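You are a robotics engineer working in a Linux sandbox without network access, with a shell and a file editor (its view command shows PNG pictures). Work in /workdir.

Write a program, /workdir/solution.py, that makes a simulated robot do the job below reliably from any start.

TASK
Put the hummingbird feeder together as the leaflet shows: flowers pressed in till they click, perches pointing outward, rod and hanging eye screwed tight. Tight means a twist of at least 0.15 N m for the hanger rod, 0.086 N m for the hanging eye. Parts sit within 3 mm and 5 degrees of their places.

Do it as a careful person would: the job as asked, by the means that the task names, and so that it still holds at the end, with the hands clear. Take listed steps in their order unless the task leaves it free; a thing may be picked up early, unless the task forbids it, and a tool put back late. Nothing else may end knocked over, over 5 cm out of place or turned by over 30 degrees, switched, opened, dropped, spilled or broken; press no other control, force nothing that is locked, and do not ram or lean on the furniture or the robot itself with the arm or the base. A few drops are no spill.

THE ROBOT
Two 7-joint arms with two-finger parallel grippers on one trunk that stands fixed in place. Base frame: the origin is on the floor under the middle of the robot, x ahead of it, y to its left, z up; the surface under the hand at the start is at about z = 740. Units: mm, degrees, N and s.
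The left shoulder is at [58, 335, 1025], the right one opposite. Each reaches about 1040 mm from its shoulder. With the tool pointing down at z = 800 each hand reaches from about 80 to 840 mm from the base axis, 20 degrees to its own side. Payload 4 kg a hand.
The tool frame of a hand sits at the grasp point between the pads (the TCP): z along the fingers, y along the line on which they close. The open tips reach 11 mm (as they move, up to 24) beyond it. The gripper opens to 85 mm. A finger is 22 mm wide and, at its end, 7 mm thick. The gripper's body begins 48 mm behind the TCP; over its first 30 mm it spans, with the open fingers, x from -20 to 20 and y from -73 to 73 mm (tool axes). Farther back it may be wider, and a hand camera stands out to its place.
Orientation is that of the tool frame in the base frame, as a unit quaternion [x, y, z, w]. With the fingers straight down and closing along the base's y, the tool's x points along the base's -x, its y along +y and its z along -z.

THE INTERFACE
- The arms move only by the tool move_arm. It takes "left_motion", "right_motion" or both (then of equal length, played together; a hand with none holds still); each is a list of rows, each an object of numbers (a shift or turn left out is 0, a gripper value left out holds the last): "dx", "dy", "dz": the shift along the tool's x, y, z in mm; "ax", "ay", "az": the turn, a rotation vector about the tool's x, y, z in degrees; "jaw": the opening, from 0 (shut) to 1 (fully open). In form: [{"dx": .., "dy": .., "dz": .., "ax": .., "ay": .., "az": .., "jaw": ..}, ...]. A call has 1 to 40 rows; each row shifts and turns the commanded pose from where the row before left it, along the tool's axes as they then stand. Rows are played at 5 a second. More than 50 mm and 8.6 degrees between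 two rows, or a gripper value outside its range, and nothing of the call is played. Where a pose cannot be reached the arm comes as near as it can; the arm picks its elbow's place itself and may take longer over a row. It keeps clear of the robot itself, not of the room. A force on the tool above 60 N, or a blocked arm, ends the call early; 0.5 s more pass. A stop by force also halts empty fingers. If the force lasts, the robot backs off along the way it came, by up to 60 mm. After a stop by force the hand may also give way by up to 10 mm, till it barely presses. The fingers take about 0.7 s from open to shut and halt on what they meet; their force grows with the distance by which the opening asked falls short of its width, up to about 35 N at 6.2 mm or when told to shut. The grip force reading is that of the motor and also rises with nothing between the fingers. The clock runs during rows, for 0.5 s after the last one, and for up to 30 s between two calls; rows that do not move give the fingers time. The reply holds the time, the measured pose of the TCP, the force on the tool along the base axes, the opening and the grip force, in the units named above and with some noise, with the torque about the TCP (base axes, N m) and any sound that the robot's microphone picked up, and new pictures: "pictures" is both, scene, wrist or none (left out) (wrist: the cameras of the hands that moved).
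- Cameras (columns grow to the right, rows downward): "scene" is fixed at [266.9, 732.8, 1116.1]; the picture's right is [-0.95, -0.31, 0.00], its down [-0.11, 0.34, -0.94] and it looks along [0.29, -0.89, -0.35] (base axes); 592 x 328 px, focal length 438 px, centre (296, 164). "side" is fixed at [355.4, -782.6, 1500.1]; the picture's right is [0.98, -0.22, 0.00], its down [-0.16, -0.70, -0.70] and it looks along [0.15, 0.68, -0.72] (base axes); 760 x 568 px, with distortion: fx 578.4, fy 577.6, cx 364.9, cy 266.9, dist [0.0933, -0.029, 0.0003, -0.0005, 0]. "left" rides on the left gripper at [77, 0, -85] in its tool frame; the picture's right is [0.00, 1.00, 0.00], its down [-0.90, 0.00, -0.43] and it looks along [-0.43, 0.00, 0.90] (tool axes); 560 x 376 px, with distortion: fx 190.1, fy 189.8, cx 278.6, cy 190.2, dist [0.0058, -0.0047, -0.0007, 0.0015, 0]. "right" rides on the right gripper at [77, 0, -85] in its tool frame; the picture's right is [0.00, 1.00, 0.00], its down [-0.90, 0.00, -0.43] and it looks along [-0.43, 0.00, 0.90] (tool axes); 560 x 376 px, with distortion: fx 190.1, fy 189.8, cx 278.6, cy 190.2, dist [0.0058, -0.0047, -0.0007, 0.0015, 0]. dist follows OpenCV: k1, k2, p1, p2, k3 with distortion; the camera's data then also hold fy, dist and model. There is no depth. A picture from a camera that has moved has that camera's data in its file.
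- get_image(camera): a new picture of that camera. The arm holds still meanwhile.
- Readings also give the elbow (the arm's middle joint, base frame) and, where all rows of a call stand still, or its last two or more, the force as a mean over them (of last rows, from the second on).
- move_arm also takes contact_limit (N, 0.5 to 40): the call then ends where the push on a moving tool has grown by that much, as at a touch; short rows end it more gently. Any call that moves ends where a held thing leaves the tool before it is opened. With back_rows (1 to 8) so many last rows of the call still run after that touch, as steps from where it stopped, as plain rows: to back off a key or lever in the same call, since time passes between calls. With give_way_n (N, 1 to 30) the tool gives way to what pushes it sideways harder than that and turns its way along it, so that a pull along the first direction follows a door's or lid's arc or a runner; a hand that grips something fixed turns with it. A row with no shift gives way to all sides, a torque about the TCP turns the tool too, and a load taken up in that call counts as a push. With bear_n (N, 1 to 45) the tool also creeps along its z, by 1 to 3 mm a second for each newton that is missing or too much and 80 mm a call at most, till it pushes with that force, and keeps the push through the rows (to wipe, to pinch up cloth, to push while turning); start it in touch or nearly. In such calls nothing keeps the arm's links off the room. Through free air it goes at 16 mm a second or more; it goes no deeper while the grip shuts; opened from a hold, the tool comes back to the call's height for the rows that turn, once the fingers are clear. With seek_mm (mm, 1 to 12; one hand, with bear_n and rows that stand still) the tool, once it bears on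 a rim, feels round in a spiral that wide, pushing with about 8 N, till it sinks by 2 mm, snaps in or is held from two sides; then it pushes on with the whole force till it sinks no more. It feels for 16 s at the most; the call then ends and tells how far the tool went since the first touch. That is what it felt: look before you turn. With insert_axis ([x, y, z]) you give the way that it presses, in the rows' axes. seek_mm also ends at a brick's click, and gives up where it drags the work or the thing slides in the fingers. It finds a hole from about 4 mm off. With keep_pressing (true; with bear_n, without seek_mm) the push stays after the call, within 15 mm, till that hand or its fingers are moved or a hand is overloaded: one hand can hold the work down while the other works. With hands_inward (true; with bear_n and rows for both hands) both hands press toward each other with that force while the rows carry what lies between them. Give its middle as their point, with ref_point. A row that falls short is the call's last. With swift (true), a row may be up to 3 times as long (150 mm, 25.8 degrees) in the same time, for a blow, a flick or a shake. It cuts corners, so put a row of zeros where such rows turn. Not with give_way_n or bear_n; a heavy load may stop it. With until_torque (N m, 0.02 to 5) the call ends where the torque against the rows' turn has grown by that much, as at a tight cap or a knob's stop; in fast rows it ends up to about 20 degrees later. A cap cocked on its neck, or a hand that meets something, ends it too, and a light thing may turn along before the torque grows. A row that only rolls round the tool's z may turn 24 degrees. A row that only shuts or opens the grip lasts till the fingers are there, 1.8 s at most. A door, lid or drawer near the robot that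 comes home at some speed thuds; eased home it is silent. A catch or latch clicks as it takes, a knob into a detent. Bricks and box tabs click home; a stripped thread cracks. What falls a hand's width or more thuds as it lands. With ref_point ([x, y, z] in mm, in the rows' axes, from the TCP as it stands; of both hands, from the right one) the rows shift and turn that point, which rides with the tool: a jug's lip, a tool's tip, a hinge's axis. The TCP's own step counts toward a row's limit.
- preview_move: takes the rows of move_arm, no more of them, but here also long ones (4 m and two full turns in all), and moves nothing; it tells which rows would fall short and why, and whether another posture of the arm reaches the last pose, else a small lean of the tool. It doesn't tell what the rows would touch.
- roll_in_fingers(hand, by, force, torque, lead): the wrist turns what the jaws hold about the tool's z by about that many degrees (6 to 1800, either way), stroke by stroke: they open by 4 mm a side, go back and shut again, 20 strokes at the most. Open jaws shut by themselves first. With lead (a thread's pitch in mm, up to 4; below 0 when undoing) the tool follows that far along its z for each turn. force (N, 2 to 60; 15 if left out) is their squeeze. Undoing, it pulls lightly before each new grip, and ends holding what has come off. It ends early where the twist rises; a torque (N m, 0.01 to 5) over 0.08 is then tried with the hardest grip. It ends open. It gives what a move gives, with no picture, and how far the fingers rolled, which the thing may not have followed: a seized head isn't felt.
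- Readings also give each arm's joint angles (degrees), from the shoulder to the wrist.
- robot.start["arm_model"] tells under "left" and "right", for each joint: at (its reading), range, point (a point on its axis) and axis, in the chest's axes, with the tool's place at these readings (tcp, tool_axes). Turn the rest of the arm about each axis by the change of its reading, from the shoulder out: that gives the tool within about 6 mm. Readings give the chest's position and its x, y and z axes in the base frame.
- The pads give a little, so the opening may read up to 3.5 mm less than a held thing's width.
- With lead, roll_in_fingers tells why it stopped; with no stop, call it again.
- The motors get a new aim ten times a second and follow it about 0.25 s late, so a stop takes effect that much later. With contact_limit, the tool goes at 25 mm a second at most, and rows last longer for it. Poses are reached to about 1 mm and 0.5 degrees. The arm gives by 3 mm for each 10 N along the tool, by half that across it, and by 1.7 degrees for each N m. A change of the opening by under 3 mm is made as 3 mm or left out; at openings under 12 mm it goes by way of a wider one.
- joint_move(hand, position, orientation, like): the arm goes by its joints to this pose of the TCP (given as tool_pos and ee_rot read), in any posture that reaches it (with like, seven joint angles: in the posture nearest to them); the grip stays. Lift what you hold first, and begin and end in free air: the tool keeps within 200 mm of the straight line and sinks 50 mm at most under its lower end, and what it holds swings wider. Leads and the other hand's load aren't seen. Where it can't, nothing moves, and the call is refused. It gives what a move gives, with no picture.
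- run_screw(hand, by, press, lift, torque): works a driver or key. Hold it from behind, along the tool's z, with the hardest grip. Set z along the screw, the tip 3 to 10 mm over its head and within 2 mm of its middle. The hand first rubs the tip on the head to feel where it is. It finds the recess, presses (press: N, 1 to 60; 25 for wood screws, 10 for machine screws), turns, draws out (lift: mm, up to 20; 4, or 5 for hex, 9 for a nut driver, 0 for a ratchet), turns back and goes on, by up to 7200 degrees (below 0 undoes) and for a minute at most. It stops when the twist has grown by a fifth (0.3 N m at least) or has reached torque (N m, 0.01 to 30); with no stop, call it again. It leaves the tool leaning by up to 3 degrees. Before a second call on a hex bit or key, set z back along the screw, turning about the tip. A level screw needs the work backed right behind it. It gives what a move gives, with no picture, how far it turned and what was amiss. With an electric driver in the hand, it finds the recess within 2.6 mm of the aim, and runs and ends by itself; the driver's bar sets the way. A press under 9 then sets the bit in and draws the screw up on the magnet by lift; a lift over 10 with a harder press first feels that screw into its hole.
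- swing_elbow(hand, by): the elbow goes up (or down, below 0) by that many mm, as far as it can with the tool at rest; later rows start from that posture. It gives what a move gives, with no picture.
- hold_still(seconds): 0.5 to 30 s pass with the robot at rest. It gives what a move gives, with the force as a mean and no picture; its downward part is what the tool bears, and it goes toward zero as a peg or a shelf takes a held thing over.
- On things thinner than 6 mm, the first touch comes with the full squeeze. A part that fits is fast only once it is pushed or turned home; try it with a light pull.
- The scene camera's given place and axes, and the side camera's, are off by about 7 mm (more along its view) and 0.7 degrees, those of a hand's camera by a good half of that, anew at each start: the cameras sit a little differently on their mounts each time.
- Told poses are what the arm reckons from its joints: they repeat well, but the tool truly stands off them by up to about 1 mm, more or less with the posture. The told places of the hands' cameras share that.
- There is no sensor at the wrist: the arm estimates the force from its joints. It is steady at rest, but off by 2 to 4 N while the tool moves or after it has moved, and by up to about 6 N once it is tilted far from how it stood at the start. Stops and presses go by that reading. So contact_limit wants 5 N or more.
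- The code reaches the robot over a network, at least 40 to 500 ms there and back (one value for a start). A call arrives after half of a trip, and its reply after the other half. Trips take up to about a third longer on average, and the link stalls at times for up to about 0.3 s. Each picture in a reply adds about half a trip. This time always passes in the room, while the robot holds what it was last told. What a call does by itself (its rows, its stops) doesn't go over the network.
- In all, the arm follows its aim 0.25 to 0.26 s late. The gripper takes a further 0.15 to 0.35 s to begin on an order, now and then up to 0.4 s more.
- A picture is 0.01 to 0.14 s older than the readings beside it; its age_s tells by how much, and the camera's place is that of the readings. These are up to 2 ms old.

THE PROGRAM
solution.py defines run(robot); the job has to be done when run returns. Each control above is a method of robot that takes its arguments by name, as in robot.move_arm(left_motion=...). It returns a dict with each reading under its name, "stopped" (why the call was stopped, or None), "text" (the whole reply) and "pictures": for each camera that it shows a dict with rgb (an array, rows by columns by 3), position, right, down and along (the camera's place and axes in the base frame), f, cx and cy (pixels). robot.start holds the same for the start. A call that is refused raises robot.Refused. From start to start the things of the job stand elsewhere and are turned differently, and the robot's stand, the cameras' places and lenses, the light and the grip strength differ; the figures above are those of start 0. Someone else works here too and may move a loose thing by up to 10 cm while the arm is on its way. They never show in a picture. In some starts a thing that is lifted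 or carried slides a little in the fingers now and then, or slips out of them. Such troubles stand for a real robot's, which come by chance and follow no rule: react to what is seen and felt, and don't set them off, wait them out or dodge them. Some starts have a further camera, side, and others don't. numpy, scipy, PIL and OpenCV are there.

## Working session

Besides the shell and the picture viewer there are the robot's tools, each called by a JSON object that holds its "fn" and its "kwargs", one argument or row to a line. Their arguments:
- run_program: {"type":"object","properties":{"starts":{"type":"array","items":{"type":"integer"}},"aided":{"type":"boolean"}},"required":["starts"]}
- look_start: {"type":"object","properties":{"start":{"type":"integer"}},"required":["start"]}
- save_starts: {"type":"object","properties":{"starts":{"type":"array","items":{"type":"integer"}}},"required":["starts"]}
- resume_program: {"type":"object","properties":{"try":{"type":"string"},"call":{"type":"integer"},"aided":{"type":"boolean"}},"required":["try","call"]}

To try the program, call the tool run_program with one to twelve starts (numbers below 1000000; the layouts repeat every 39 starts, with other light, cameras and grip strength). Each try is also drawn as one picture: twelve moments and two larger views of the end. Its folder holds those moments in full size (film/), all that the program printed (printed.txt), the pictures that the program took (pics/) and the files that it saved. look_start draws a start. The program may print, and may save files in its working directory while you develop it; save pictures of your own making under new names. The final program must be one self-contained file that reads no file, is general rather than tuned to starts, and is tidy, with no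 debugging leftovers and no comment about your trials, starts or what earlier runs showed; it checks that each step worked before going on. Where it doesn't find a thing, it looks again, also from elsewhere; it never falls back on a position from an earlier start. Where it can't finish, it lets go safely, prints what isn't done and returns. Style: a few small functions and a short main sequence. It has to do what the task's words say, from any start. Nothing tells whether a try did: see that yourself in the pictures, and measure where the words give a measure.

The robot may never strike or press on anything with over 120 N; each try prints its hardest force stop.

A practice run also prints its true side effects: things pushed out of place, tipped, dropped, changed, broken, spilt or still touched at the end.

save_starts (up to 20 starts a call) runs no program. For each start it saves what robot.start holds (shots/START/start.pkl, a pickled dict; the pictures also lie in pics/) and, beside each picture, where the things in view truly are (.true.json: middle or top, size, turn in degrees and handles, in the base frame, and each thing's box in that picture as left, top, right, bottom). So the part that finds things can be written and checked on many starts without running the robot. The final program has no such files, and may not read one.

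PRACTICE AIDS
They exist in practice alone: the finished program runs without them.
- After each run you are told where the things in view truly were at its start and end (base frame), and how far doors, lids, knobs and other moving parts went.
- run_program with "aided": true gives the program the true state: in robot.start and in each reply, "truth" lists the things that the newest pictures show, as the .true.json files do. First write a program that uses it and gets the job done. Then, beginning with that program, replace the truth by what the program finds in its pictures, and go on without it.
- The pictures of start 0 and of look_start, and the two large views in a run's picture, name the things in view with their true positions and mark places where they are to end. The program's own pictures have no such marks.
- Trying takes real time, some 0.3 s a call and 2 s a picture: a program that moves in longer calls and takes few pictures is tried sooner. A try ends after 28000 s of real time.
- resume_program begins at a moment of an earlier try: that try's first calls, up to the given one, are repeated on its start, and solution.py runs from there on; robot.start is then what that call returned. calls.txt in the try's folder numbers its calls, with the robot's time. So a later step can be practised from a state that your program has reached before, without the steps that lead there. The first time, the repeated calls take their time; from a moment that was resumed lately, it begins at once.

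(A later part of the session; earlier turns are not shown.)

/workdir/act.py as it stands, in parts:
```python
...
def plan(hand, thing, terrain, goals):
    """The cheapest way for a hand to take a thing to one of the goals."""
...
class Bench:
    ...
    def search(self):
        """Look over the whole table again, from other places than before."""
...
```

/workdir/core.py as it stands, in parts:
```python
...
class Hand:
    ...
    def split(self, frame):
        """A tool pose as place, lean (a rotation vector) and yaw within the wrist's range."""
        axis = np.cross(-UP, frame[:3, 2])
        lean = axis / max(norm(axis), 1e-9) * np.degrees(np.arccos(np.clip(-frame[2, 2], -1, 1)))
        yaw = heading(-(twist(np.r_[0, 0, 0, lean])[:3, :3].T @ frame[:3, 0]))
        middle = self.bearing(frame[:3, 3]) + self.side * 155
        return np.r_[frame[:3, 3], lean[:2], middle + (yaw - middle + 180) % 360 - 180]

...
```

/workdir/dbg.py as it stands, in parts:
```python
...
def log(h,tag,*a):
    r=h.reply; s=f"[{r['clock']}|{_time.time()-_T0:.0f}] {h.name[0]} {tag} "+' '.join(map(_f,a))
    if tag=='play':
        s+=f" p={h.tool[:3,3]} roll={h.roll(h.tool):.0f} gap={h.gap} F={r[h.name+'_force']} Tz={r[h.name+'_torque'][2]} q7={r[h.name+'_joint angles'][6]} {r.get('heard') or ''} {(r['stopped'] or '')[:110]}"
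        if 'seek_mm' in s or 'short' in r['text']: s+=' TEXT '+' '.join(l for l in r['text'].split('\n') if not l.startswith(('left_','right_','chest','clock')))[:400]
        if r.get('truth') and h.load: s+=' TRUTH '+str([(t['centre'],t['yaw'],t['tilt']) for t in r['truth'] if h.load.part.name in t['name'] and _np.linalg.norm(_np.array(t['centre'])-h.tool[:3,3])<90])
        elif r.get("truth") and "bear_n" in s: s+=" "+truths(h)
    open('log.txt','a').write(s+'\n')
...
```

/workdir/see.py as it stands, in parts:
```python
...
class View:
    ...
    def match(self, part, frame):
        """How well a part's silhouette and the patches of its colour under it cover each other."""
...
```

{"fn": "run_program", "kwargs": {
  "starts": [10,12,1,3,16,18,19,20,21,22,23,24],
  "aided": true
}}

```text
start 10: the program ran to its end; ended at 636 s after 243 calls; force stops 0; side effects: none; picture: runs/023_start10/film.png
truly, at the start (base frame, mm): nectar bowl middle [511.0, -29.0, 778.0], turned 87.0 degrees; feeder cover middle [566.0, 250.0, 754.0], turned -65.0 degrees; green perch middle [760.0, 96.0, 748.0], turned 146.0 degrees; green perch middle [451.0, -343.0, 748.0], turned 90.0 degrees; green perch middle [651.0, -309.0, 748.0], turned 83.0 degrees; green perch middle [485.0, -428.0, 748.0], turned -137.0 degrees; sealing washer middle [562.0, 78.0, 744.0], turned 118.0 degrees; ant moat middle [754.0, 439.0, 755.0], turned -52.0 degrees; feeder flower middle [481.0, -149.0, 750.0], turned 168.0 degrees; feeder flower middle [622.0, -108.0, 750.0], turned -119.0 degrees; feeder flower middle [723.0, -447.0, 750.0], turned -44.0 degrees; feeder flower middle [722.0, -75.0, 750.0], turned 72.0 degrees; hanger rod middle [826.0, 315.0,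 804.0], turned -64.0 degrees; hanging eye middle [677.0, 107.0, 752.0], turned 62.0 degrees
truly, at the end (base frame, mm): nectar bowl middle [435.0, -1.0, 778.0], turned 95.0 degrees; feeder cover middle [435.0, -1.0, 783.0], turned -104.0 degrees; green perch middle [760.0, 96.0, 748.0], turned 146.0 degrees; green perch middle [451.0, -343.0, 748.0], turned 90.0 degrees; green perch middle [651.0, -309.0, 748.0], turned 83.0 degrees; green perch middle [485.0, -428.0, 748.0], turned -137.0 degrees; sealing washer middle [562.0, 78.0, 744.0], turned 118.0 degrees; ant moat middle [754.0, 439.0, 755.0], turned -52.0 degrees; feeder flower middle [395.0, -25.0, 792.0], turned 169.0 degrees; feeder flower middle [411.0, 39.0, 792.0], turned -98.0 degrees; feeder flower middle [429.0, -32.0, 790.0], turned -48.0 degrees; feeder flower middle [475.0, 23.0, 792.0], turned 46.0 degrees; hanger rod middle [826.0, 315.0, 804.0], turned -64.0 degrees; hanging eye middle [677.0, 107.0, 752.0], turned 62.0 degrees
Trying again: a part slipped out of the fingers.
Trying again: the fingers missed the flower.
Trying again: the fingers missed the flower.
Trying again: a flower did not click.
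Trying again: found no way to take the flower.
Trying again: found no way to take the flower.
Trying again: found no way to take the flower.
Trying again: found no way to take the flower.
Trying again: found no way to take the flower.
Not done: found no way to take the flower. Parts left: flower, perch, perch, perch, perch, washer, rod, moat, eye

start 12: the program ran to its end; ended at 924 s after 369 calls; force stops 0; side effects: none; picture: runs/023_start12/film.png
truly, at the start (base frame, mm): nectar bowl middle [658.0, -54.0, 778.0], turned -173.0 degrees; feeder cover middle [652.0, 213.0, 754.0], turned -105.0 degrees; green perch middle [538.0, -54.0, 748.0], turned 75.0 degrees; green perch middle [429.0, -65.0, 748.0], turned -161.0 degrees; green perch middle [732.0, -282.0, 748.0], turned -80.0 degrees; green perch middle [412.0, -149.0, 748.0], turned 96.0 degrees; sealing washer middle [433.0, 339.0, 744.0], turned 33.0 degrees; ant moat middle [450.0, 232.0, 755.0], turned 26.0 degrees; feeder flower middle [660.0, -236.0, 750.0], turned 168.0 degrees; feeder flower middle [758.0, -350.0, 750.0], turned -146.0 degrees; feeder flower middle [604.0, -432.0, 750.0], turned 138.0 degrees; feeder flower middle [552.0, -421.0, 750.0], turned -74.0 degrees; hanger rod middle [594.0, 348.0, 804.0], turned -105.0 degrees; hanging eye middle [396.0, 33.0, 752.0], turned 9.0 degrees
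truly, at the end (base frame, mm): nectar bowl middle [515.0, 78.0, 778.0], turned 110.0 degrees; feeder cover middle [514.0, 78.0, 783.0], turned 138.0 degrees; green perch middle [617.0, 85.0, 788.0], turned 5.0 degrees; green perch middle [507.0, 181.0, 788.0], turned 95.0 degrees; green perch middle [521.0, -25.0, 788.0], turned -84.0 degrees; green perch middle [411.0, 71.0, 788.0], turned -174.0 degrees; sealing washer middle [515.0, 79.0, 802.0], turned -93.0 degrees; ant moat middle [514.0, 79.0, 911.0], turned -28.0 degrees; feeder flower middle [467.0, 75.0, 792.0], turned 104.0 degrees; feeder flower middle [511.0, 125.0, 792.0], turned 164.0 degrees; feeder flower middle [517.0, 31.0, 792.0], turned 60.0 degrees; feeder flower middle [561.0, 81.0, 792.0], turned -103.0 degrees; hanger rod middle [515.0, 78.0, 870.0], turned -55.0 degrees; hanging eye middle [515.0, 78.0, 947.0], turned 173.0 degrees
The feeder is put together.

start 1: the program ran to its end; ended at 408 s after 168 calls; force stops 0; side effects: none; picture: runs/023_start1/film.png
truly, at the start (base frame, mm): nectar bowl middle [389.0, -171.0, 778.0], turned -128.0 degrees; feeder cover middle [515.0, 379.0, 754.0], turned 138.0 degrees; green perch middle [553.0, 105.0, 748.0], turned 169.0 degrees; green perch middle [552.0, -87.0, 748.0], turned -61.0 degrees; green perch middle [386.0, -326.0, 748.0], turned 107.0 degrees; green perch middle [705.0, -245.0, 748.0], turned 133.0 degrees; sealing washer middle [462.0, 149.0, 744.0], turned 165.0 degrees; ant moat middle [634.0, -54.0, 755.0], turned -109.0 degrees; feeder flower middle [583.0, -365.0, 750.0], turned -133.0 degrees; feeder flower middle [453.0, -551.0, 750.0], turned 35.0 degrees; feeder flower middle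 [643.0, -431.0, 750.0], turned -70.0 degrees; feeder flower middle [748.0, -503.0, 750.0], turned -121.0 degrees; hanger rod middle [606.0, 203.0, 804.0], turned -72.0 degrees; hanging eye middle [746.0, -79.0, 752.0], turned 123.0 degrees
truly, at the end (base frame, mm): nectar bowl middle [390.0, -170.0, 778.0], turned -128.0 degrees; feeder cover middle [390.0, -171.0, 783.0], turned 152.0 degrees; green perch middle [552.0, 102.0, 748.0], turned 170.0 degrees; green perch middle [421.0, -269.0, 788.0], turned -73.0 degrees; green perch middle [386.0, -326.0, 748.0], turned 107.0 degrees; green perch middle [360.0, -72.0, 788.0], turned 108.0 degrees; sealing washer middle [462.0, 149.0, 744.0], turned 165.0 degrees; ant moat middle [634.0, -54.0, 755.0], turned -109.0 degrees; feeder flower middle [404.0, -216.0, 792.0], turned -114.0 degrees; feeder flower middle [376.0, -126.0, 792.0], turned 102.0 degrees; feeder flower middle [435.0, -157.0, 792.0], turned 10.0 degrees; feeder flower middle [345.0, -184.0, 792.0], turned 112.0 degrees; hanger rod middle [606.0, 203.0, 804.0], turned -72.0 degrees; hanging eye middle [746.0, -79.0, 752.0], turned 123.0 degrees
Trying again: the fingers missed the flower.
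Trying again: a pose was out of reach.
Trying again: a pose was out of reach.
Trying again: a pose was out of reach.
Trying again: a pose was out of reach.
Trying again: a pose was out of reach.
Trying again: a pose was out of reach.
Not done: a pose was out of reach. Parts left: perch, perch, washer, rod, moat, eye

start 3: the program ran to its end; ended at 803 s after 366 calls; force stops 0; side effects: none; picture: runs/023_start3/film.png
truly, at the start (base frame, mm): nectar bowl middle [634.0, -50.0, 778.0], turned 142.0 degrees; feeder cover middle [338.0, 49.0, 754.0], turned 119.0 degrees; green perch middle [482.0, -116.0, 748.0], turned 89.0 degrees; green perch middle [702.0, -199.0, 748.0], turned -113.0 degrees; green perch middle [503.0, -626.0, 748.0], turned 7.0 degrees; green perch middle [567.0, -311.0, 748.0], turned -45.0 degrees; sealing washer middle [719.0, 301.0, 744.0], turned -126.0 degrees; ant moat middle [623.0, 239.0, 755.0], turned -17.0 degrees; feeder flower middle [343.0, -301.0, 750.0], turned -95.0 degrees; feeder flower middle [690.0, -267.0, 750.0], turned -146.0 degrees; feeder flower middle [694.0, -567.0, 750.0], turned 122.0 degrees; feeder flower middle [610.0, -442.0, 750.0], turned -2.0 degrees; hanger rod middle [719.0, 144.0, 804.0], turned -86.0 degrees; hanging eye middle [779.0, -416.0, 752.0], turned 102.0 degrees
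truly, at the end (base frame, mm): nectar bowl middle [534.0, 55.0, 778.0], turned 95.0 degrees; feeder cover middle [534.0, 55.0, 783.0], turned 48.0 degrees; green perch middle [529.0, 158.0, 788.0], turned 94.0 degrees; green perch middle [431.0, 50.0, 788.0], turned -176.0 degrees; green perch middle [637.0, 60.0, 788.0], turned 2.0 degrees; green perch middle [539.0, -48.0, 788.0], turned -85.0 degrees; sealing washer middle [534.0, 55.0, 802.0], turned 99.0 degrees; ant moat middle [534.0, 55.0, 911.0], turned -95.0 degrees; feeder flower middle [487.0, 53.0, 792.0], turned -135.0 degrees; feeder flower middle [532.0, 102.0, 792.0], turned -175.0 degrees; feeder flower middle [581.0, 57.0, 792.0], turned 81.0 degrees; feeder flower middle [536.0, 8.0, 792.0], turned -14.0 degrees; hanger rod middle [534.0, 55.0, 870.0], turned 37.0 degrees; hanging eye middle [534.0, 55.0, 947.0], turned 172.0 degrees
The feeder is put together.

start 16: the program ran to its end; ended at 927 s after 410 calls; force stops 0; side effects: none; picture: runs/023_start16/film.png
truly, at the start (base frame, mm): nectar bowl middle [535.0, 10.0, 778.0], turned 89.0 degrees; feeder cover middle [516.0, 220.0, 754.0], turned -125.0 degrees; green perch middle [406.0, -87.0, 748.0], turned 60.0 degrees; green perch middle [817.0, -292.0, 748.0], turned -97.0 degrees; green perch middle [278.0, -233.0, 748.0], turned 68.0 degrees; green perch middle [575.0, -189.0, 748.0], turned 86.0 degrees; sealing washer middle [675.0, 93.0, 744.0], turned 92.0 degrees; ant moat middle [569.0, 418.0, 755.0], turned 63.0 degrees; feeder flower middle [729.0, -196.0, 750.0], turned 146.0 degrees; feeder flower middle [632.0, -197.0, 750.0], turned -145.0 degrees; feeder flower middle [361.0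, -408.0, 750.0], turned 51.0 degrees; feeder flower middle [595.0, -330.0, 750.0], turned 130.0 degrees; hanger rod middle [760.0, 343.0, 804.0], turned -78.0 degrees; hanging eye middle [699.0, -104.0, 752.0], turned -36.0 degrees; feeder leaflet middle [888.0, 9.0, 873.0], turned -91.0 degrees
truly, at the end (base frame, mm): nectar bowl middle [548.0, 30.0, 778.0], turned 19.0 degrees; feeder cover middle [548.0, 31.0, 783.0], turned 135.0 degrees; green perch middle [651.0, 32.0, 788.0], turned 2.0 degrees; green perch middle [549.0, -73.0, 788.0], turned -88.0 degrees; green perch middle [444.0, 29.0, 788.0], turned -178.0 degrees; green perch middle [546.0, 134.0, 788.0], turned 92.0 degrees; sealing washer middle [548.0, 31.0, 802.0], turned -25.0 degrees; ant moat middle [548.0, 31.0, 911.0], turned -28.0 degrees; feeder flower middle [547.0, 78.0, 792.0], turned 161.0 degrees; feeder flower middle [595.0, 31.0, 792.0], turned 168.0 degrees; feeder flower middle [548.0, -16.0, 792.0], turned 27.0 degrees; feeder flower middle [501.0, 30.0, 792.0], turned 80.0 degrees; hanger rod middle [548.0, 30.0, 870.0], turned 172.0 degrees; hanging eye middle [548.0, 30.0, 947.0], turned 171.0 degrees
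Trying again: it found no way there; nothing moved.
Trying again: it found no way there; nothing moved.
Trying again: a part slipped out of the fingers.
The feeder is put together.

start 18: the program ran to its end; ended at 568 s after 220 calls; force stops 0; side effects: none; picture: runs/023_start18/film.png
truly, at the start (base frame, mm): nectar bowl middle [456.0, -105.0, 778.0], turned 147.0 degrees; feeder cover middle [672.0, 165.0, 754.0], turned -14.0 degrees; green perch middle [493.0, -493.0, 748.0], turned -117.0 degrees; green perch middle [644.0, -264.0, 748.0], turned 148.0 degrees; green perch middle [634.0, -532.0, 748.0], turned 34.0 degrees; green perch middle [649.0, -443.0, 748.0], turned -16.0 degrees; sealing washer middle [662.0, 350.0, 744.0], turned 153.0 degrees; ant moat middle [743.0, 342.0, 755.0], turned 59.0 degrees; feeder flower middle [551.0, -281.0, 756.0], turned -159.0 degrees; feeder flower middle [635.0, -334.0, 750.0], turned 115.0 degrees; feeder flower middle [691.0, -328.0, 750.0], turned -51.0 degrees; feeder flower middle [567.0, -473.0, 750.0], turned 50.0 degrees; hanger rod middle [587.0, 352.0, 804.0], turned -57.0 degrees; hanging eye middle [672.0, -80.0, 752.0], turned 109.0 degrees
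truly, at the end (base frame, mm): nectar bowl middle [457.0, -103.0, 778.0], turned 147.0 degrees; feeder cover middle [457.0, -103.0, 783.0], turned -52.0 degrees; green perch middle [493.0, -493.0, 748.0], turned -117.0 degrees; green perch middle [644.0, -264.0, 748.0], turned 148.0 degrees; green perch middle [634.0, -532.0, 748.0], turned 34.0 degrees; green perch middle [649.0, -443.0, 748.0], turned -16.0 degrees; sealing washer middle [662.0, 350.0, 744.0], turned 153.0 degrees; ant moat middle [743.0, 342.0, 755.0], turned 59.0 degrees; feeder flower middle [416.0, -94.0, 802.0], turned -20.0 degrees; feeder flower middle [463.0, -57.0, 792.0], turned 148.0 degrees; feeder flower middle [503.0, -109.0, 792.0], turned -67.0 degrees; feeder flower middle [451.0, -150.0, 792.0], turned 88.0 degrees; hanger rod middle [587.0, 352.0, 804.0], turned -57.0 degrees; hanging eye middle [672.0, -80.0, 752.0], turned 109.0 degrees
Trying again: the flower did not go in.
Trying again: a flower did not click.
Trying again: found no way to take the flower.
Trying again: found no way to take the flower.
Trying again: found no way to take the flower.
Trying again: found no way to take the flower.
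Not done: found no way to take the flower. Parts left: flower, perch, perch, perch, perch, washer, rod, moat, eye

start 19: the program ran to its end; ended at 999 s after 391 calls; force stops 0; side effects: none; picture: runs/023_start19/film.png
truly, at the start (base frame, mm): nectar bowl middle [719.0, -110.0, 778.0], turned -88.0 degrees; feeder cover middle [699.0, 198.0, 754.0], turned 94.0 degrees; green perch middle [501.0, -61.0, 748.0], turned -168.0 degrees; green perch middle [490.0, -154.0, 748.0], turned 88.0 degrees; green perch middle [730.0, -250.0, 748.0], turned -22.0 degrees; green perch middle [589.0, -524.0, 748.0], turned 139.0 degrees; sealing washer middle [464.0, 182.0, 744.0], turned -119.0 degrees; ant moat middle [678.0, 350.0, 755.0], turned 162.0 degrees; feeder flower middle [811.0, -347.0, 750.0], turned -178.0 degrees; feeder flower middle [501.0, -216.0, 750.0], turned 13.0 degrees; feeder flower middle [396.0, -212.0, 750.0], turned -173.0 degrees; feeder flower middle [495.0, -363.0, 750.0], turned 49.0 degrees; hanger rod middle [845.0, 322.0, 804.0], turned -63.0 degrees; hanging eye middle [640.0, -287.0, 752.0], turned 154.0 degrees
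truly, at the end (base frame, mm): nectar bowl middle [399.0, 51.0, 778.0], turned -172.0 degrees; feeder cover middle [399.0, 50.0, 783.0], turned -48.0 degrees; green perch middle [404.0, 153.0, 788.0], turned 89.0 degrees; green perch middle [502.0, 45.0, 788.0], turned -1.0 degrees; green perch middle [394.0, -52.0, 788.0], turned -90.0 degrees; green perch middle [296.0, 55.0, 788.0], turned -180.0 degrees; sealing washer middle [399.0, 51.0, 802.0], turned 105.0 degrees; ant moat middle [399.0, 51.0, 911.0], turned 86.0 degrees; feeder flower middle [396.0, 4.0, 792.0], turned 96.0 degrees; feeder flower middle [401.0, 97.0, 792.0], turned -23.0 degrees; feeder flower middle [352.0, 53.0, 792.0], turned 73.0 degrees; feeder flower middle [446.0, 48.0, 792.0], turned -14.0 degrees; hanger rod middle [399.0, 51.0, 870.0], turned -71.0 degrees; hanging eye middle [399.0, 50.0, 947.0], turned 163.0 degrees
Trying again: a part slipped out of the fingers.
Trying again: a perch does not sit on its peg.
The feeder is put together.

start 20: the program ran to its end; ended at 1046 s after 458 calls; force stops 0; side effects: none; picture: runs/023_start20/film.png
truly, at the start (base frame, mm): nectar bowl middle [621.0, 31.0, 778.0], turned -168.0 degrees; feeder cover middle [381.0, 234.0, 754.0], turned -106.0 degrees; green perch middle [654.0, -528.0, 748.0], turned -56.0 degrees; green perch middle [333.0, -78.0, 748.0], turned 5.0 degrees; green perch middle [663.0, -359.0, 748.0], turned -29.0 degrees; green perch middle [680.0, -207.0, 748.0], turned -62.0 degrees; sealing washer middle [801.0, 284.0, 744.0], turned -84.0 degrees; ant moat middle [557.0, 394.0, 755.0], turned 29.0 degrees; feeder flower middle [454.0, 46.0, 750.0], turned -55.0 degrees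; feeder flower middle [423.0, -265.0, 750.0], turned 54.0 degrees; feeder flower middle [491.0, -79.0, 750.0], turned 25.0 degrees; feeder flower middle [394.0, -93.0, 750.0], turned 66.0 degrees; hanger rod middle [653.0, 357.0, 804.0], turned -100.0 degrees; hanging eye middle [597.0, -219.0, 752.0], turned 118.0 degrees; feeder leaflet middle [883.0, 32.0, 873.0], turned -81.0 degrees
truly, at the end (base frame, mm): nectar bowl middle [351.0, 106.0, 778.0], turned 49.0 degrees; feeder cover middle [351.0, 106.0, 783.0], turned 102.0 degrees; green perch middle [265.0, 162.0, 788.0], turned 149.0 degrees; green perch middle [295.0, 19.0, 788.0], turned -124.0 degrees; green perch middle [408.0, 192.0, 788.0], turned 56.0 degrees; green perch middle [438.0, 50.0, 788.0], turned -31.0 degrees; sealing washer middle [351.0, 106.0, 802.0], turned 89.0 degrees; ant moat middle [352.0, 106.0, 911.0], turned 3.0 degrees; feeder flower middle [312.0, 131.0, 792.0], turned 171.0 degrees; feeder flower middle [391.0, 80.0, 792.0], turned -50.0 degrees; feeder flower middle [377.0, 145.0, 792.0], turned -98.0 degrees; feeder flower middle [326.0, 66.0, 792.0], turned 4.0 degrees; hanger rod middle [351.0, 106.0, 870.0], turned 95.0 degrees; hanging eye middle [351.0, 105.0, 947.0], turned 80.0 degrees
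Trying again: the flower did not go in.
The feeder is put together.

start 21: the program ran to its end; ended at 239 s after 110 calls; force stops 0; side effects: none; picture: runs/023_start21/film.png
truly, at the start (base frame, mm): nectar bowl middle [450.0, -61.0, 778.0], turned -160.0 degrees; feeder cover middle [458.0, 153.0, 754.0], turned 2.0 degrees; green perch middle [428.0, -203.0, 748.0], turned -109.0 degrees; green perch middle [778.0, -139.0, 748.0], turned 11.0 degrees; green perch middle [634.0, -321.0, 748.0], turned 33.0 degrees; green perch middle [776.0, -483.0, 748.0], turned 16.0 degrees; sealing washer middle [742.0, 99.0, 744.0], turned -169.0 degrees; ant moat middle [673.0, 301.0, 755.0], turned -93.0 degrees; feeder flower middle [742.0, -329.0, 750.0], turned 162.0 degrees; feeder flower middle [486.0, -353.0, 750.0], turned -89.0 degrees; feeder flower middle [678.0, -521.0, 750.0], turned 70.0 degrees; feeder flower middle [809.0, -319.0, 750.0], turned 152.0 degrees; hanger rod middle [695.0, 235.0, 804.0], turned -127.0 degrees; hanging eye middle [744.0, -211.0, 752.0], turned -154.0 degrees
truly, at the end (base frame, mm): nectar bowl middle [461.0, -41.0, 778.0], turned -161.0 degrees; feeder cover middle [461.0, -40.0, 783.0], turned -4.0 degrees; green perch middle [428.0, -203.0, 748.0], turned -109.0 degrees; green perch middle [778.0, -139.0, 748.0], turned 11.0 degrees; green perch middle [634.0, -321.0, 748.0], turned 33.0 degrees; green perch middle [776.0, -483.0, 748.0], turned 16.0 degrees; sealing washer middle [742.0, 99.0, 744.0], turned -169.0 degrees; ant moat middle [673.0, 301.0, 755.0], turned -93.0 degrees; feeder flower middle [496.0, -9.0, 792.0], turned -161.0 degrees; feeder flower middle [426.0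, -71.0, 792.0], turned -51.0 degrees; feeder flower middle [519.0, 159.0, 750.0], turned 66.0 degrees; feeder flower middle [492.0, -76.0, 792.0], turned 126.0 degrees; hanger rod middle [695.0, 235.0, 804.0], turned -127.0 degrees; hanging eye middle [744.0, -211.0, 752.0], turned -154.0 degrees
Trying again: the fingers missed the flower.
Trying again: it found no way there; nothing moved.
Trying again: it found no way there; nothing moved.
Trying again: it found no way there; nothing moved.
Trying again: it found no way there; nothing moved.
Trying again: it found no way there; nothing moved.
Trying again: it found no way there; nothing moved.
Not done: it found no way there; nothing moved. Parts left: flower, perch, perch, perch, perch, washer, rod, moat, eye

start 22: the program ran to its end; ended at 783 s after 358 calls; force stops 0; side effects: none; picture: runs/023_start22/film.png
truly, at the start (base frame, mm): nectar bowl middle [553.0, -42.0, 778.0], turned 138.0 degrees; feeder cover middle [600.0, 278.0, 754.0], turned -78.0 degrees; green perch middle [438.0, -230.0, 748.0], turned 140.0 degrees; green perch middle [623.0, -201.0, 748.0], turned 82.0 degrees; green perch middle [715.0, -288.0, 748.0], turned -49.0 degrees; green perch middle [391.0, -323.0, 748.0], turned 7.0 degrees; sealing washer middle [384.0, 264.0, 744.0], turned -17.0 degrees; ant moat middle [429.0, 120.0, 755.0], turned -127.0 degrees; feeder flower middle [733.0, -348.0, 750.0], turned -179.0 degrees; feeder flower middle [699.0, -428.0, 750.0], turned 52.0 degrees; feeder flower middle [373.0, -221.0, 750.0], turned -6.0 degrees; feeder flower middle [865.0, -187.0, 750.0], turned -179.0 degrees; hanger rod middle [703.0, 403.0, 804.0], turned -109.0 degrees;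 hanging eye middle [623.0, -317.0, 752.0], turned 167.0 degrees
truly, at the end (base frame, mm): nectar bowl middle [572.0, -34.0, 778.0], turned 48.0 degrees; feeder cover middle [572.0, -34.0, 783.0], turned 147.0 degrees; green perch middle [548.0, 67.0, 788.0], turned 105.0 degrees; green perch middle [672.0, -11.0, 788.0], turned 14.0 degrees; green perch middle [471.0, -57.0, 788.0], turned -164.0 degrees; green perch middle [595.0, -134.0, 788.0], turned -75.0 degrees; sealing washer middle [571.0, -34.0, 802.0], turned -140.0 degrees; ant moat middle [572.0, -35.0, 911.0], turned -115.0 degrees; feeder flower middle [618.0, -24.0, 792.0], turned 117.0 degrees; feeder flower middle [526.0, -44.0, 792.0], turned 11.0 degrees; feeder flower middle [561.0, 12.0, 792.0], turned -87.0 degrees; feeder flower middle [582.0, -80.0, 792.0], turned 55.0 degrees; hanger rod middle [572.0, -34.0, 870.0], turned -79.0 degrees; hanging eye middle [572.0, -34.0, 947.0], turned 167.0 degrees
Trying again: it found no way there; nothing moved.
The feeder is put together.

start 23: the program ran to its end; ended at 12 s after 6 calls; force stops 0; side effects: none; picture: runs/023_start23/film.png
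truly, at the start (base frame, mm): nectar bowl middle [559.0, 49.0, 778.0], turned -179.0 degrees; feeder cover middle [348.0, 149.0, 754.0], turned 105.0 degrees; green perch middle [788.0, -297.0, 748.0], turned 71.0 degrees; green perch middle [575.0, -294.0, 748.0], turned 148.0 degrees; green perch middle [407.0, -229.0, 748.0], turned 154.0 degrees; green perch middle [684.0, -202.0, 748.0], turned 167.0 degrees; sealing washer middle [616.0, 314.0, 744.0], turned 164.0 degrees; ant moat middle [589.0, 460.0, 755.0], turned -85.0 degrees; feeder flower middle [574.0, -397.0, 750.0], turned -67.0 degrees; feeder flower middle [680.0, 171.0, 750.0], turned 50.0 degrees; feeder flower middle [344.0, -349.0, 750.0], turned -176.0 degrees; feeder flower middle [666.0, -383.0, 750.0], turned 94.0 degrees; hanger rod middle [696.0, 441.0, 804.0], turned -112.0 degrees; hanging eye middle [609.0, -173.0, 752.0], turned -27.0 degrees
truly, at the end (base frame, mm): nectar bowl middle [559.0, 49.0, 778.0], turned -179.0 degrees; feeder cover middle [348.0, 149.0, 754.0], turned 105.0 degrees; green perch middle [788.0, -297.0, 748.0], turned 71.0 degrees; green perch middle [575.0, -294.0, 748.0], turned 148.0 degrees; green perch middle [407.0, -229.0, 748.0], turned 154.0 degrees; green perch middle [684.0, -202.0, 748.0], turned 167.0 degrees; sealing washer middle [616.0, 314.0, 744.0], turned 164.0 degrees; ant moat middle [589.0, 460.0, 755.0], turned -85.0 degrees; feeder flower middle [574.0, -397.0, 750.0], turned -67.0 degrees; feeder flower middle [680.0, 171.0, 750.0], turned 50.0 degrees; feeder flower middle [344.0, -349.0, 750.0], turned -176.0 degrees; feeder flower middle [666.0, -383.0, 750.0], turned 94.0 degrees; hanger rod middle [696.0, 441.0, 804.0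], turned -112.0 degrees; hanging eye middle [609.0, -173.0, 752.0], turned -27.0 degrees
Not done: a pose was out of reach. Parts left: cover, flower, flower, flower, flower, perch, perch, perch, perch, washer, rod, moat, eye

start 24: the program ran to its end; ended at 982 s after 430 calls; force stops 0; side effects: none; picture: runs/023_start24/film.png
truly, at the start (base frame, mm): nectar bowl middle [507.0, -100.0, 778.0], turned -2.0 degrees; feeder cover middle [368.0, 185.0, 754.0], turned 5.0 degrees; green perch middle [636.0, -258.0, 748.0], turned -66.0 degrees; green perch middle [558.0, -220.0, 748.0], turned 162.0 degrees; green perch middle [582.0, -363.0, 748.0], turned -46.0 degrees; green perch middle [582.0, -620.0, 748.0], turned 90.0 degrees; sealing washer middle [707.0, -36.0, 744.0], turned 23.0 degrees; ant moat middle [533.0, 248.0, 755.0], turned 19.0 degrees; feeder flower middle [638.0, -84.0, 750.0], turned -14.0 degrees; feeder flower middle [356.0, -369.0, 750.0], turned 146.0 degrees; feeder flower middle [716.0, -214.0, 750.0], turned 4.0 degrees; feeder flower middle [624.0, -476.0, 750.0], turned -11.0 degrees; hanger rod middle [600.0, 222.0, 804.0], turned -103.0 degrees; hanging eye middle [450.0, -398.0, 748.0], turned -54.0 degrees
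truly, at the end (base frame, mm): nectar bowl middle [471.0, -57.0, 778.0], turned -125.0 degrees; feeder cover middle [471.0, -57.0, 783.0], turned -139.0 degrees; green perch middle [464.0, -160.0, 788.0], turned -92.0 degrees; green perch middle [478.0, 46.0, 788.0], turned 88.0 degrees; green perch middle [368.0, -49.0, 788.0], turned 176.0 degrees; green perch middle [574.0, -65.0, 788.0], turned -6.0 degrees; sealing washer middle [471.0, -57.0, 802.0], turned -73.0 degrees; ant moat middle [472.0, -57.0, 911.0], turned -63.0 degrees; feeder flower middle [467.0, -104.0, 792.0], turned 153.0 degrees; feeder flower middle [474.0, -10.0, 792.0], turned 104.0 degrees; feeder flower middle [424.0, -53.0, 792.0], turned -119.0 degrees; feeder flower middle [518.0, -61.0, 792.0], turned -79.0 degrees; hanger rod middle [471.0, -57.0, 870.0], turned -98.0 degrees; hanging eye middle [471.0, -57.0, 947.0], turned -21.0 degrees
Trying again: a part slipped out of the fingers.
Trying again: a part slipped out of the fingers.
Trying again: a perch does not point outward.
The feeder is put together.
```

```bash
cd /workdir; c(){ sed 's/  */ /g; s/.swift.: [A-Za-z]*//; s/\.0\b//g; s/.pictures.: .wrist./pic/; s/\.\([0-9]\)0\b/.\1/g' | cut -c1-${1:-420}; }; cat runs/023_start23/log.txt | c; echo; grep -B7 -A3 -m1 'TROUBLE a pose' runs/023_start1/log.txt | grep -v notice | c; echo;  grep -B9 -A6 -m1 'TROUBLE it found' runs/023_start21/log.txt | grep -v notice | c 260
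```

```text
[0|0] r joints [19.9; 25.6; -21.0; 81.0; 9.2; 75.1; 138.6] [230.9; -274.0; 1404.9]
[2.5|3] r play 8 {} [ 0.22 0.02 -0.3 -0.06 -0.1 -0.09] p=[ 379.9 -479.8 990.3] roll=34 gap=85.1 F=[-1.6, 0, -1.5] Tz=-0.02 q7=147.1 
[0|3] l joints [26.9; 24.6; 51.4; 92.8; -19.9; 72.4; -151.9] [223.9; 256.1; 1405.0]
[4.6|7] l play 7 {, pic} [-0.06 -0.9 0.3 -0.1 0.12 -0.15] p=[519.9 119.1 919.7] roll=15 gap=85.1 F=[0.3, -0.7, -0.1] Tz=-0.01 q7=-170.4 
[4.6|7] l joints [51.6; 38.5; 46.4; 86.3; -29.1; 67.8; -170.4] [231.0; 126.1; 1351.1]
[7.5|13] l play 8 {, pic} [-0.48 0.24 0.2 -0. -0. 58.05] p=[519.8 120.5 919.8] roll=52 gap=85.1 F=[0.6, -1.2, -0.1] Tz=-0.11 q7=-175.6 TEXT left hand out of reach, approached as far as the arm can: row 3 (row 3: joint 6, 7 at its end (1 is at the shoulder); short by 1 mm and 11 degrees) left joints allow a turn about the tool's z of: [360, 0]
[9.7|16] l play 1 {} [-0.11 0.09 -0.2 -0.22 -0.12 -0.23] p=[519.7 121.3 919.9] roll=30 gap=85.1 F=[-0.3, -0.4, -0.4] Tz=0.05 q7=-155.9 
[9.7|16] l joints [63.4; 72.4; 106.5; 87.4; -72.6; 106.3; -155.9] [252.9; -24.0; 1145.9]
[12.1|19] l play 8 {} [-0.44 0.07 -0.1 0. 0. -0.18] p=[380.2 480.4 990.1] roll=30 gap=85.1 F=[-0.1, -1.1, -0.9] Tz=-0.15 q7=-145.1 

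[301.2|679] l plan cost 7.8 left perch[568.3 101.3 740. ] y169 t0 s0.92 w16 hc0 lean 0 roll 194 -> [ 308. -196. 780.] t0 seat
[301.2|679] l joints [19.7; 39.4; -8.9; 88.9; 7.4; 52.3; -20.7] [311.7; 245.1; 1351.1]
[303.9|684] l play 6 {} [ 0.11 0.54 0.6 0.11 -0.01 -0.21] p=[568.3 100.7 785. ] roll=194 gap=27.9 F=[-0.6, 0.3, 0.5] Tz=0.1 q7=-19.2 
[305.6|687] l play 3 {'contact_limit': 6, } [-0.2 -0.52 0.4 0.11 -0.01 -0.21] p=[568.2 101.8 767.2] roll=194 gap=27.9 F=[-0.4, -0.1, 0.7] Tz=0.14 q7=-19.3 
[307|690] l play 1 {} [-0.02 -0.28 0.18 0.09 0.11 0.31] p=[568.3 101.7 767.3] roll=193 gap=16 F=[-0.3, -0.2, 0.8] Tz=0.1 q7=-18.9 
[307|690] l joints [19.8; 51.3; -7.8; 81.7; 8.5; 47.5; -18.9] [369.9; 224.0; 1287.9]
[310.5|697] l play 18 {, pic} [ 12.48 -8.1 -10.39 0.08 0.27 1.3 ] p=[ 317.2 -184.7 857.4] roll=260 gap=16 F=[0.6, 0.4, -0.5] Tz=0.02 q7=-80.6 TEXT left hand out of reach, approached as far as the arm can: row 14 (row 14: the arm would meet the other arm; short by 15 mm and 1 degrees) left joints allow a turn about the tool's z of: [50, -60] TRUTH [([303, -189, 838], -163, 0)]
[310.5|697] l TROUBLE a pose was out of reach
[310.5|697] l joints [62.5; 45.7; -1.7; 73.2; 1.7; 61.3; -80.6] [204.2; 65.0; 1318.9]
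[314|705] l play 14 {} [-0.73 0.92 1.4 -0.24 -0.09 -0.35] p=[567.2 100.5 775.8] roll=194 gap=16 F=[0.7, 0.5, -1.2] Tz=-0.09 q7=-19.4 TRUTH [([552, 103, 756], 170, 0)]
[315.4|708] l play 3 {'contact_limit': 6, } [ 0.19 -0.09 -1.7 -0.23 0.02 0.23] p=[568.3 101.3 767.4] roll=193 gap=16 F=[-0.6, 0, 2.9] Tz=0.13 q7=-19 TRUTH [([553, 104, 748], 169, 0)]

[211.7|498] r play 3 {'contact_limit': 6, } [ 0.13 -0.29 0.74 0.22 -0.16 0.04] p=[ 721.8 -456.4 773.5] roll=140 gap=38 F=[-1.2, 0.3, 0.6] Tz=0.08 q7=39.5 
[213.1|502] r play 1 {} [ 0.04 -0.14 0.58 0.16 -0.11 0.03] p=[ 721.8 -456.5 773.5] roll=140 gap=25.5 F=[-1.3, 0.3, 0.7] Tz=0.09 q7=39.5 
[213.1|502] r joints [11.7; 74.7; 27.3; 38.9; 8.6; 76.6; 39.5] [459.0; -253.9; 1132.8]
[218.4|514] r play 23 {} [-0.58 0.31 -0.65 -0.14 0.01 -0.21] p=[500.2 148.1 773.7] roll=208 gap=25.5 F=[-0.4, -1.6, 0.2] Tz=0.17 q7=-7.1 TRUTH [([518, 158, 759], 66, 2)]
[219.9|517] r play 3 {'contact_limit': 6, } [ 2.07 -0.17 -1.07 -0.03 0.38 -0.09] p=[500.8 149. 764.7] roll=208 gap=25.5 F=[-1.4, -3.1, 5.4] Tz=0.29 q7=-7.7 TRUTH [([519, 159, 750], 66, 2)]
[221.6|520] r play 1 {} [-0.24 0.04 -0.02 -0. 0. -0. ] p=[500.7 148.9 764.5] roll=208 gap=37.2 F=[-0.8, -2.4, 1.5] Tz=0.31 q7=-7.7 TRUTH [([519, 159, 750], 66, 0)]
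[221.6|520] r plan cost 1.3 right flower[520. 160. 740.] y120 t0 s1.0 w25.4 hc0 lean 0 roll 207 -> [432. -4. 782.] t0 seat
[221.6|520] r joints [67.4; 61.1; 12.3; 113.2; -27.4; -49.5; -7.7] [206.8; 9.2; 1226.9]
[223.9|524] r play 7 {} [-1.94 0.44 2.05 0.21 -0.33 0.03] p=[ 501.7 149. 1067.3] roll=208 gap=37.7 F=[0.4, -2.3, 0.1] Tz=0.45 q7=27.7 
[223.9|525] r TROUBLE it found no way there; nothing moved
[225.2|527] r play 1 {} [ 0.24 0.07 0.22 -0.1 0.06 0.11] p=[ 502. 149.1 1067.4] roll=208 gap=49.7 F=[0.4, -2.3, 0.3] Tz=0.45 q7=27.6 
[225.2|527] r joints [94.4; 27.4; 51.1; 107.6; -54.1; -3.3; 27.6] [51.8; -131.9; 1395.9]
[226.5|529] r play 3 {} [-0.2 0.12 0.05 0.03 -0.02 -0.03] p=[ 501.8 148.9 1069.8] roll=208 gap=49.7 F=[0.5, -1.5, 0.4] Tz=0.38 q7=27.7 
[226.5|530] r TROUBLE it found no way there; nothing moved
[227.9|532] r play 1 {} [-0.14 0.08 0.04 -0.08 0.04 0.08] p=[ 501.8 148.9 1069.8] roll=208 gap=62.4 F=[0.5, -1.5, 0.4] Tz=0.37 q7=27.7 
[227.9|532] r joints [95.1; 27.5; 52.1; 107.5; -54.3; -2.7; 27.7] [50.0; -132.1; 1396.1]
```

```bash
cd /workdir && python - <<'E'
import re,glob,numpy as np
for f in sorted(glob.glob('runs/023_*/log.txt')):
    last={};plan='';n=0
    for l in open(f):
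        if ' play ' in l[:25]:
            m=re.search(r'p=\[(.*?)\] roll=(-?\d+)',l); last[l.split()[1]]=(np.array(m[1].split(),float).round(),m[2])
        if ' plan ' in l[:25]: plan=re.sub(' +',' ',l[l.index('plan')+5:].strip())
        m=re.match(r'\[([\d.]+)\|\d+\] (\w) (joints|unflipped) \[(.*?)\]',l)
        if m:
            q=np.array(m[4].split(';'),float)
            if (q[5]<12 or m[3]=='unflipped' or q[5]>108) and n<9: n+=1; print(f[9:16],m[1],m[2],m[3][0],q.round().astype(int),last.get(m[2]),plan[:115])
        if 'no way there' in l and n<9: print('   refused')
E
grep ' r joints' runs/023_start1/log.txt | tail -1; grep ' r play' runs/023_start1/log.txt | tail -1 | cut -c1-200
```

```text
start1/ 218.7 r j [ 99 107 123  81 -82 113 105] (array([334.,  71., 769.]), '130') cost 12.7 right flower[335. 68.6 752.7] y30 t90 s1.00 w25.4 hc2.5 lean 60 roll 78 -> [ 344. -184. 782.] t0 seat
start1/ 222.0 r j [ 40  76  53  87 -93 112 160] (array([452.,   6., 779.]), '72') cost 12.7 right flower[335. 68.6 752.7] y30 t90 s1.00 w25.4 hc2.5 lean 60 roll 78 -> [ 344. -184. 782.] t0 seat
start12 707.1 l j [ 10  71  26  29  -6 112  36] (array([613., 365., 864.]), '155') cost 16.0 left eye[532.1 330.4 751.7] y60 t90 s1.00 w28 hc1.3 lean 35 roll 160 -> [310. -80. 740.] t0 ground
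start16 605.2 r j [-44  83 -66 122 -26 -25 110] (array([ 574., -146.,  783.]), '127') cost 18.4 right eye[712.5 -86.4 751.7] y-38 t90 s0.84 w28 hc1.3 lean 55 roll 131 -> [540. 240. 740.] t0 ground
start16 613.0 r u [ 14  34 -11  56   6  91  -3] (array([ 574., -147., 1071.]), '127') cost 18.4 right eye[712.5 -86.4 751.7] y-38 t90 s0.84 w28 hc1.3 lean 55 roll 131 -> [540. 240. 740.] t0 ground
start16 616.4 r j [-40  74 -55 108   6  -8  72] (array([ 641., -175.,  780.]), '124') cost 16.3 right eye[713. -85.2 751.7] y-36 t90 s0.86 w28 hc1.3 lean 55 roll 127 -> [300. 80. 740.] t0 ground
start16 624.0 r u [ 16  44   2  36  -2 100   2] (array([ 642., -175., 1070.]), '124') cost 16.3 right eye[713. -85.2 751.7] y-36 t90 s0.86 w28 hc1.3 lean 55 roll 127 -> [300. 80. 740.] t0 ground
start16 630.7 r j [-31  78 -56  97  -9  -4  87] (array([ 691., -117.,  764.]), '127') cost 16.3 right eye[713. -85.2 751.7] y-36 t90 s0.86 w28 hc1.3 lean 55 roll 127 -> [300. 80. 740.] t0 ground
   refused
start16 638.6 r j [-30  78 -55  96  -8  -4  84] (array([ 690., -116.,  763.]), '127') cost 16.3 right eye[713. -85.2 751.7] y-36 t90 s0.86 w28 hc1.3 lean 55 roll 127 -> [300. 80. 740.] t0 ground
   refused
start20 824.0 r j [ -6  56 -17 124  17 -49  16] (array([ 626., -168.,  782.]), '157') cost 0.6 right eye[ 640. -160. 740.] y120 t0 s1.00 w4.2 hc0.0 lean 0 roll 77 -> [351. 98. 926.] t0 seat
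start20 831.9 r u [14 41 -6 42  4 97 -1] (array([ 627., -168., 1070.]), '157') cost 0.6 right eye[ 640. -160. 740.] y120 t0 s1.00 w4.2 hc0.0 lean 0 roll 77 -> [351. 98. 926.] t0 seat
start21 221.6 r j [ 67  61  12 113 -27 -50  -8] (array([501., 149., 764.]), '208') cost 1.3 right flower[520. 160. 740.] y120 t0 s1.00 w25.4 hc0.0 lean 0 roll 207 -> [432. -4. 782.] t0 seat
   refused
start21 225.2 r j [ 94  27  51 108 -54  -3  28] (array([ 502.,  149., 1067.]), '208') cost 1.3 right flower[520. 160. 740.] y120 t0 s1.00 w25.4 hc0.0 lean 0 roll 207 -> [432. -4. 782.] t0 seat
   refused
start21 227.9 r j [ 95  28  52 108 -54  -3  28] (array([ 502.,  149., 1070.]), '208') cost 1.3 right flower[520. 160. 740.] y120 t0 s1.00 w25.4 hc0.0 lean 0 roll 207 -> [432. -4. 782.] t0 seat
   refused
start21 230.1 r j [ 95  28  52 108 -54  -3  28] (array([ 502.,  149., 1070.]), '208') cost 1.3 right flower[520. 160. 740.] y120 t0 s1.00 w25.4 hc0.0 lean 0 roll 207 -> [432. -4. 782.] t0 seat
   refused
start21 232.4 r j [ 95  28  52 108 -54  -3  28] (array([ 502.,  149., 1070.]), '208') cost 1.3 right flower[520. 160. 740.] y120 t0 s1.00 w25.4 hc0.0 lean 0 roll 207 -> [432. -4. 782.] t0 seat
   refused
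start21 234.2 r j [ 95  28  52 108 -54  -3  28] (array([ 502.,  149., 1070.]), '208') cost 1.3 right flower[520. 160. 740.] y120 t0 s1.00 w25.4 hc0.0 lean 0 roll 207 -> [432. -4. 782.] t0 seat
   refused
start21 236.0 r j [ 95  28  52 108 -54  -3  28] (array([ 502.,  149., 1070.]), '208') cost 1.3 right flower[520. 160. 740.] y120 t0 s1.00 w25.4 hc0.0 lean 0 roll 207 -> [432. -4. 782.] t0 seat
   refused
start21 237.8 r j [ 95  28  52 108 -54  -3  28] (array([ 502.,  149., 1070.]), '208') cost 1.3 right flower[520. 160. 740.] y120 t0 s1.00 w25.4 hc0.0 lean 0 roll 207 -> [432. -4. 782.] t0 seat
start22 601.5 r j [  2  75 -53 102  -8 -21  72] (array([524., 166., 772.]), '144') cost 2.3 right eye[530. 180. 740.] y160 t0 s1.00 w4.2 hc0.0 lean 0 roll 67 -> [565. -30. 926.] t0 seat
   refused
start24 705.5 l j [ 23  65  61  66 -53 111   2] (array([522., 257., 864.]), '209') cost 17.1 left eye[512.1 169.6 751.7] y120 t90 s1.00 w28 hc1.3 lean 35 roll 215 -> [550. 320. 740.] t0 ground
[293.6|665] r joints [92.40; 68.40; 104.30; 108.60; -64.70; 96.00; -52.60] [57.00; 64.00; 1174.00]
[297.3|670] r play 9 {'swift': True} [-1.09 -0.23 -0.2  -0.15  0.07 -0.01] p=[ 381.  -479.5  990.2] roll=298 gap=27.9 F=[-0.3, 1.5, 1.5] Tz=-0.13 q7=-56.5  
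```

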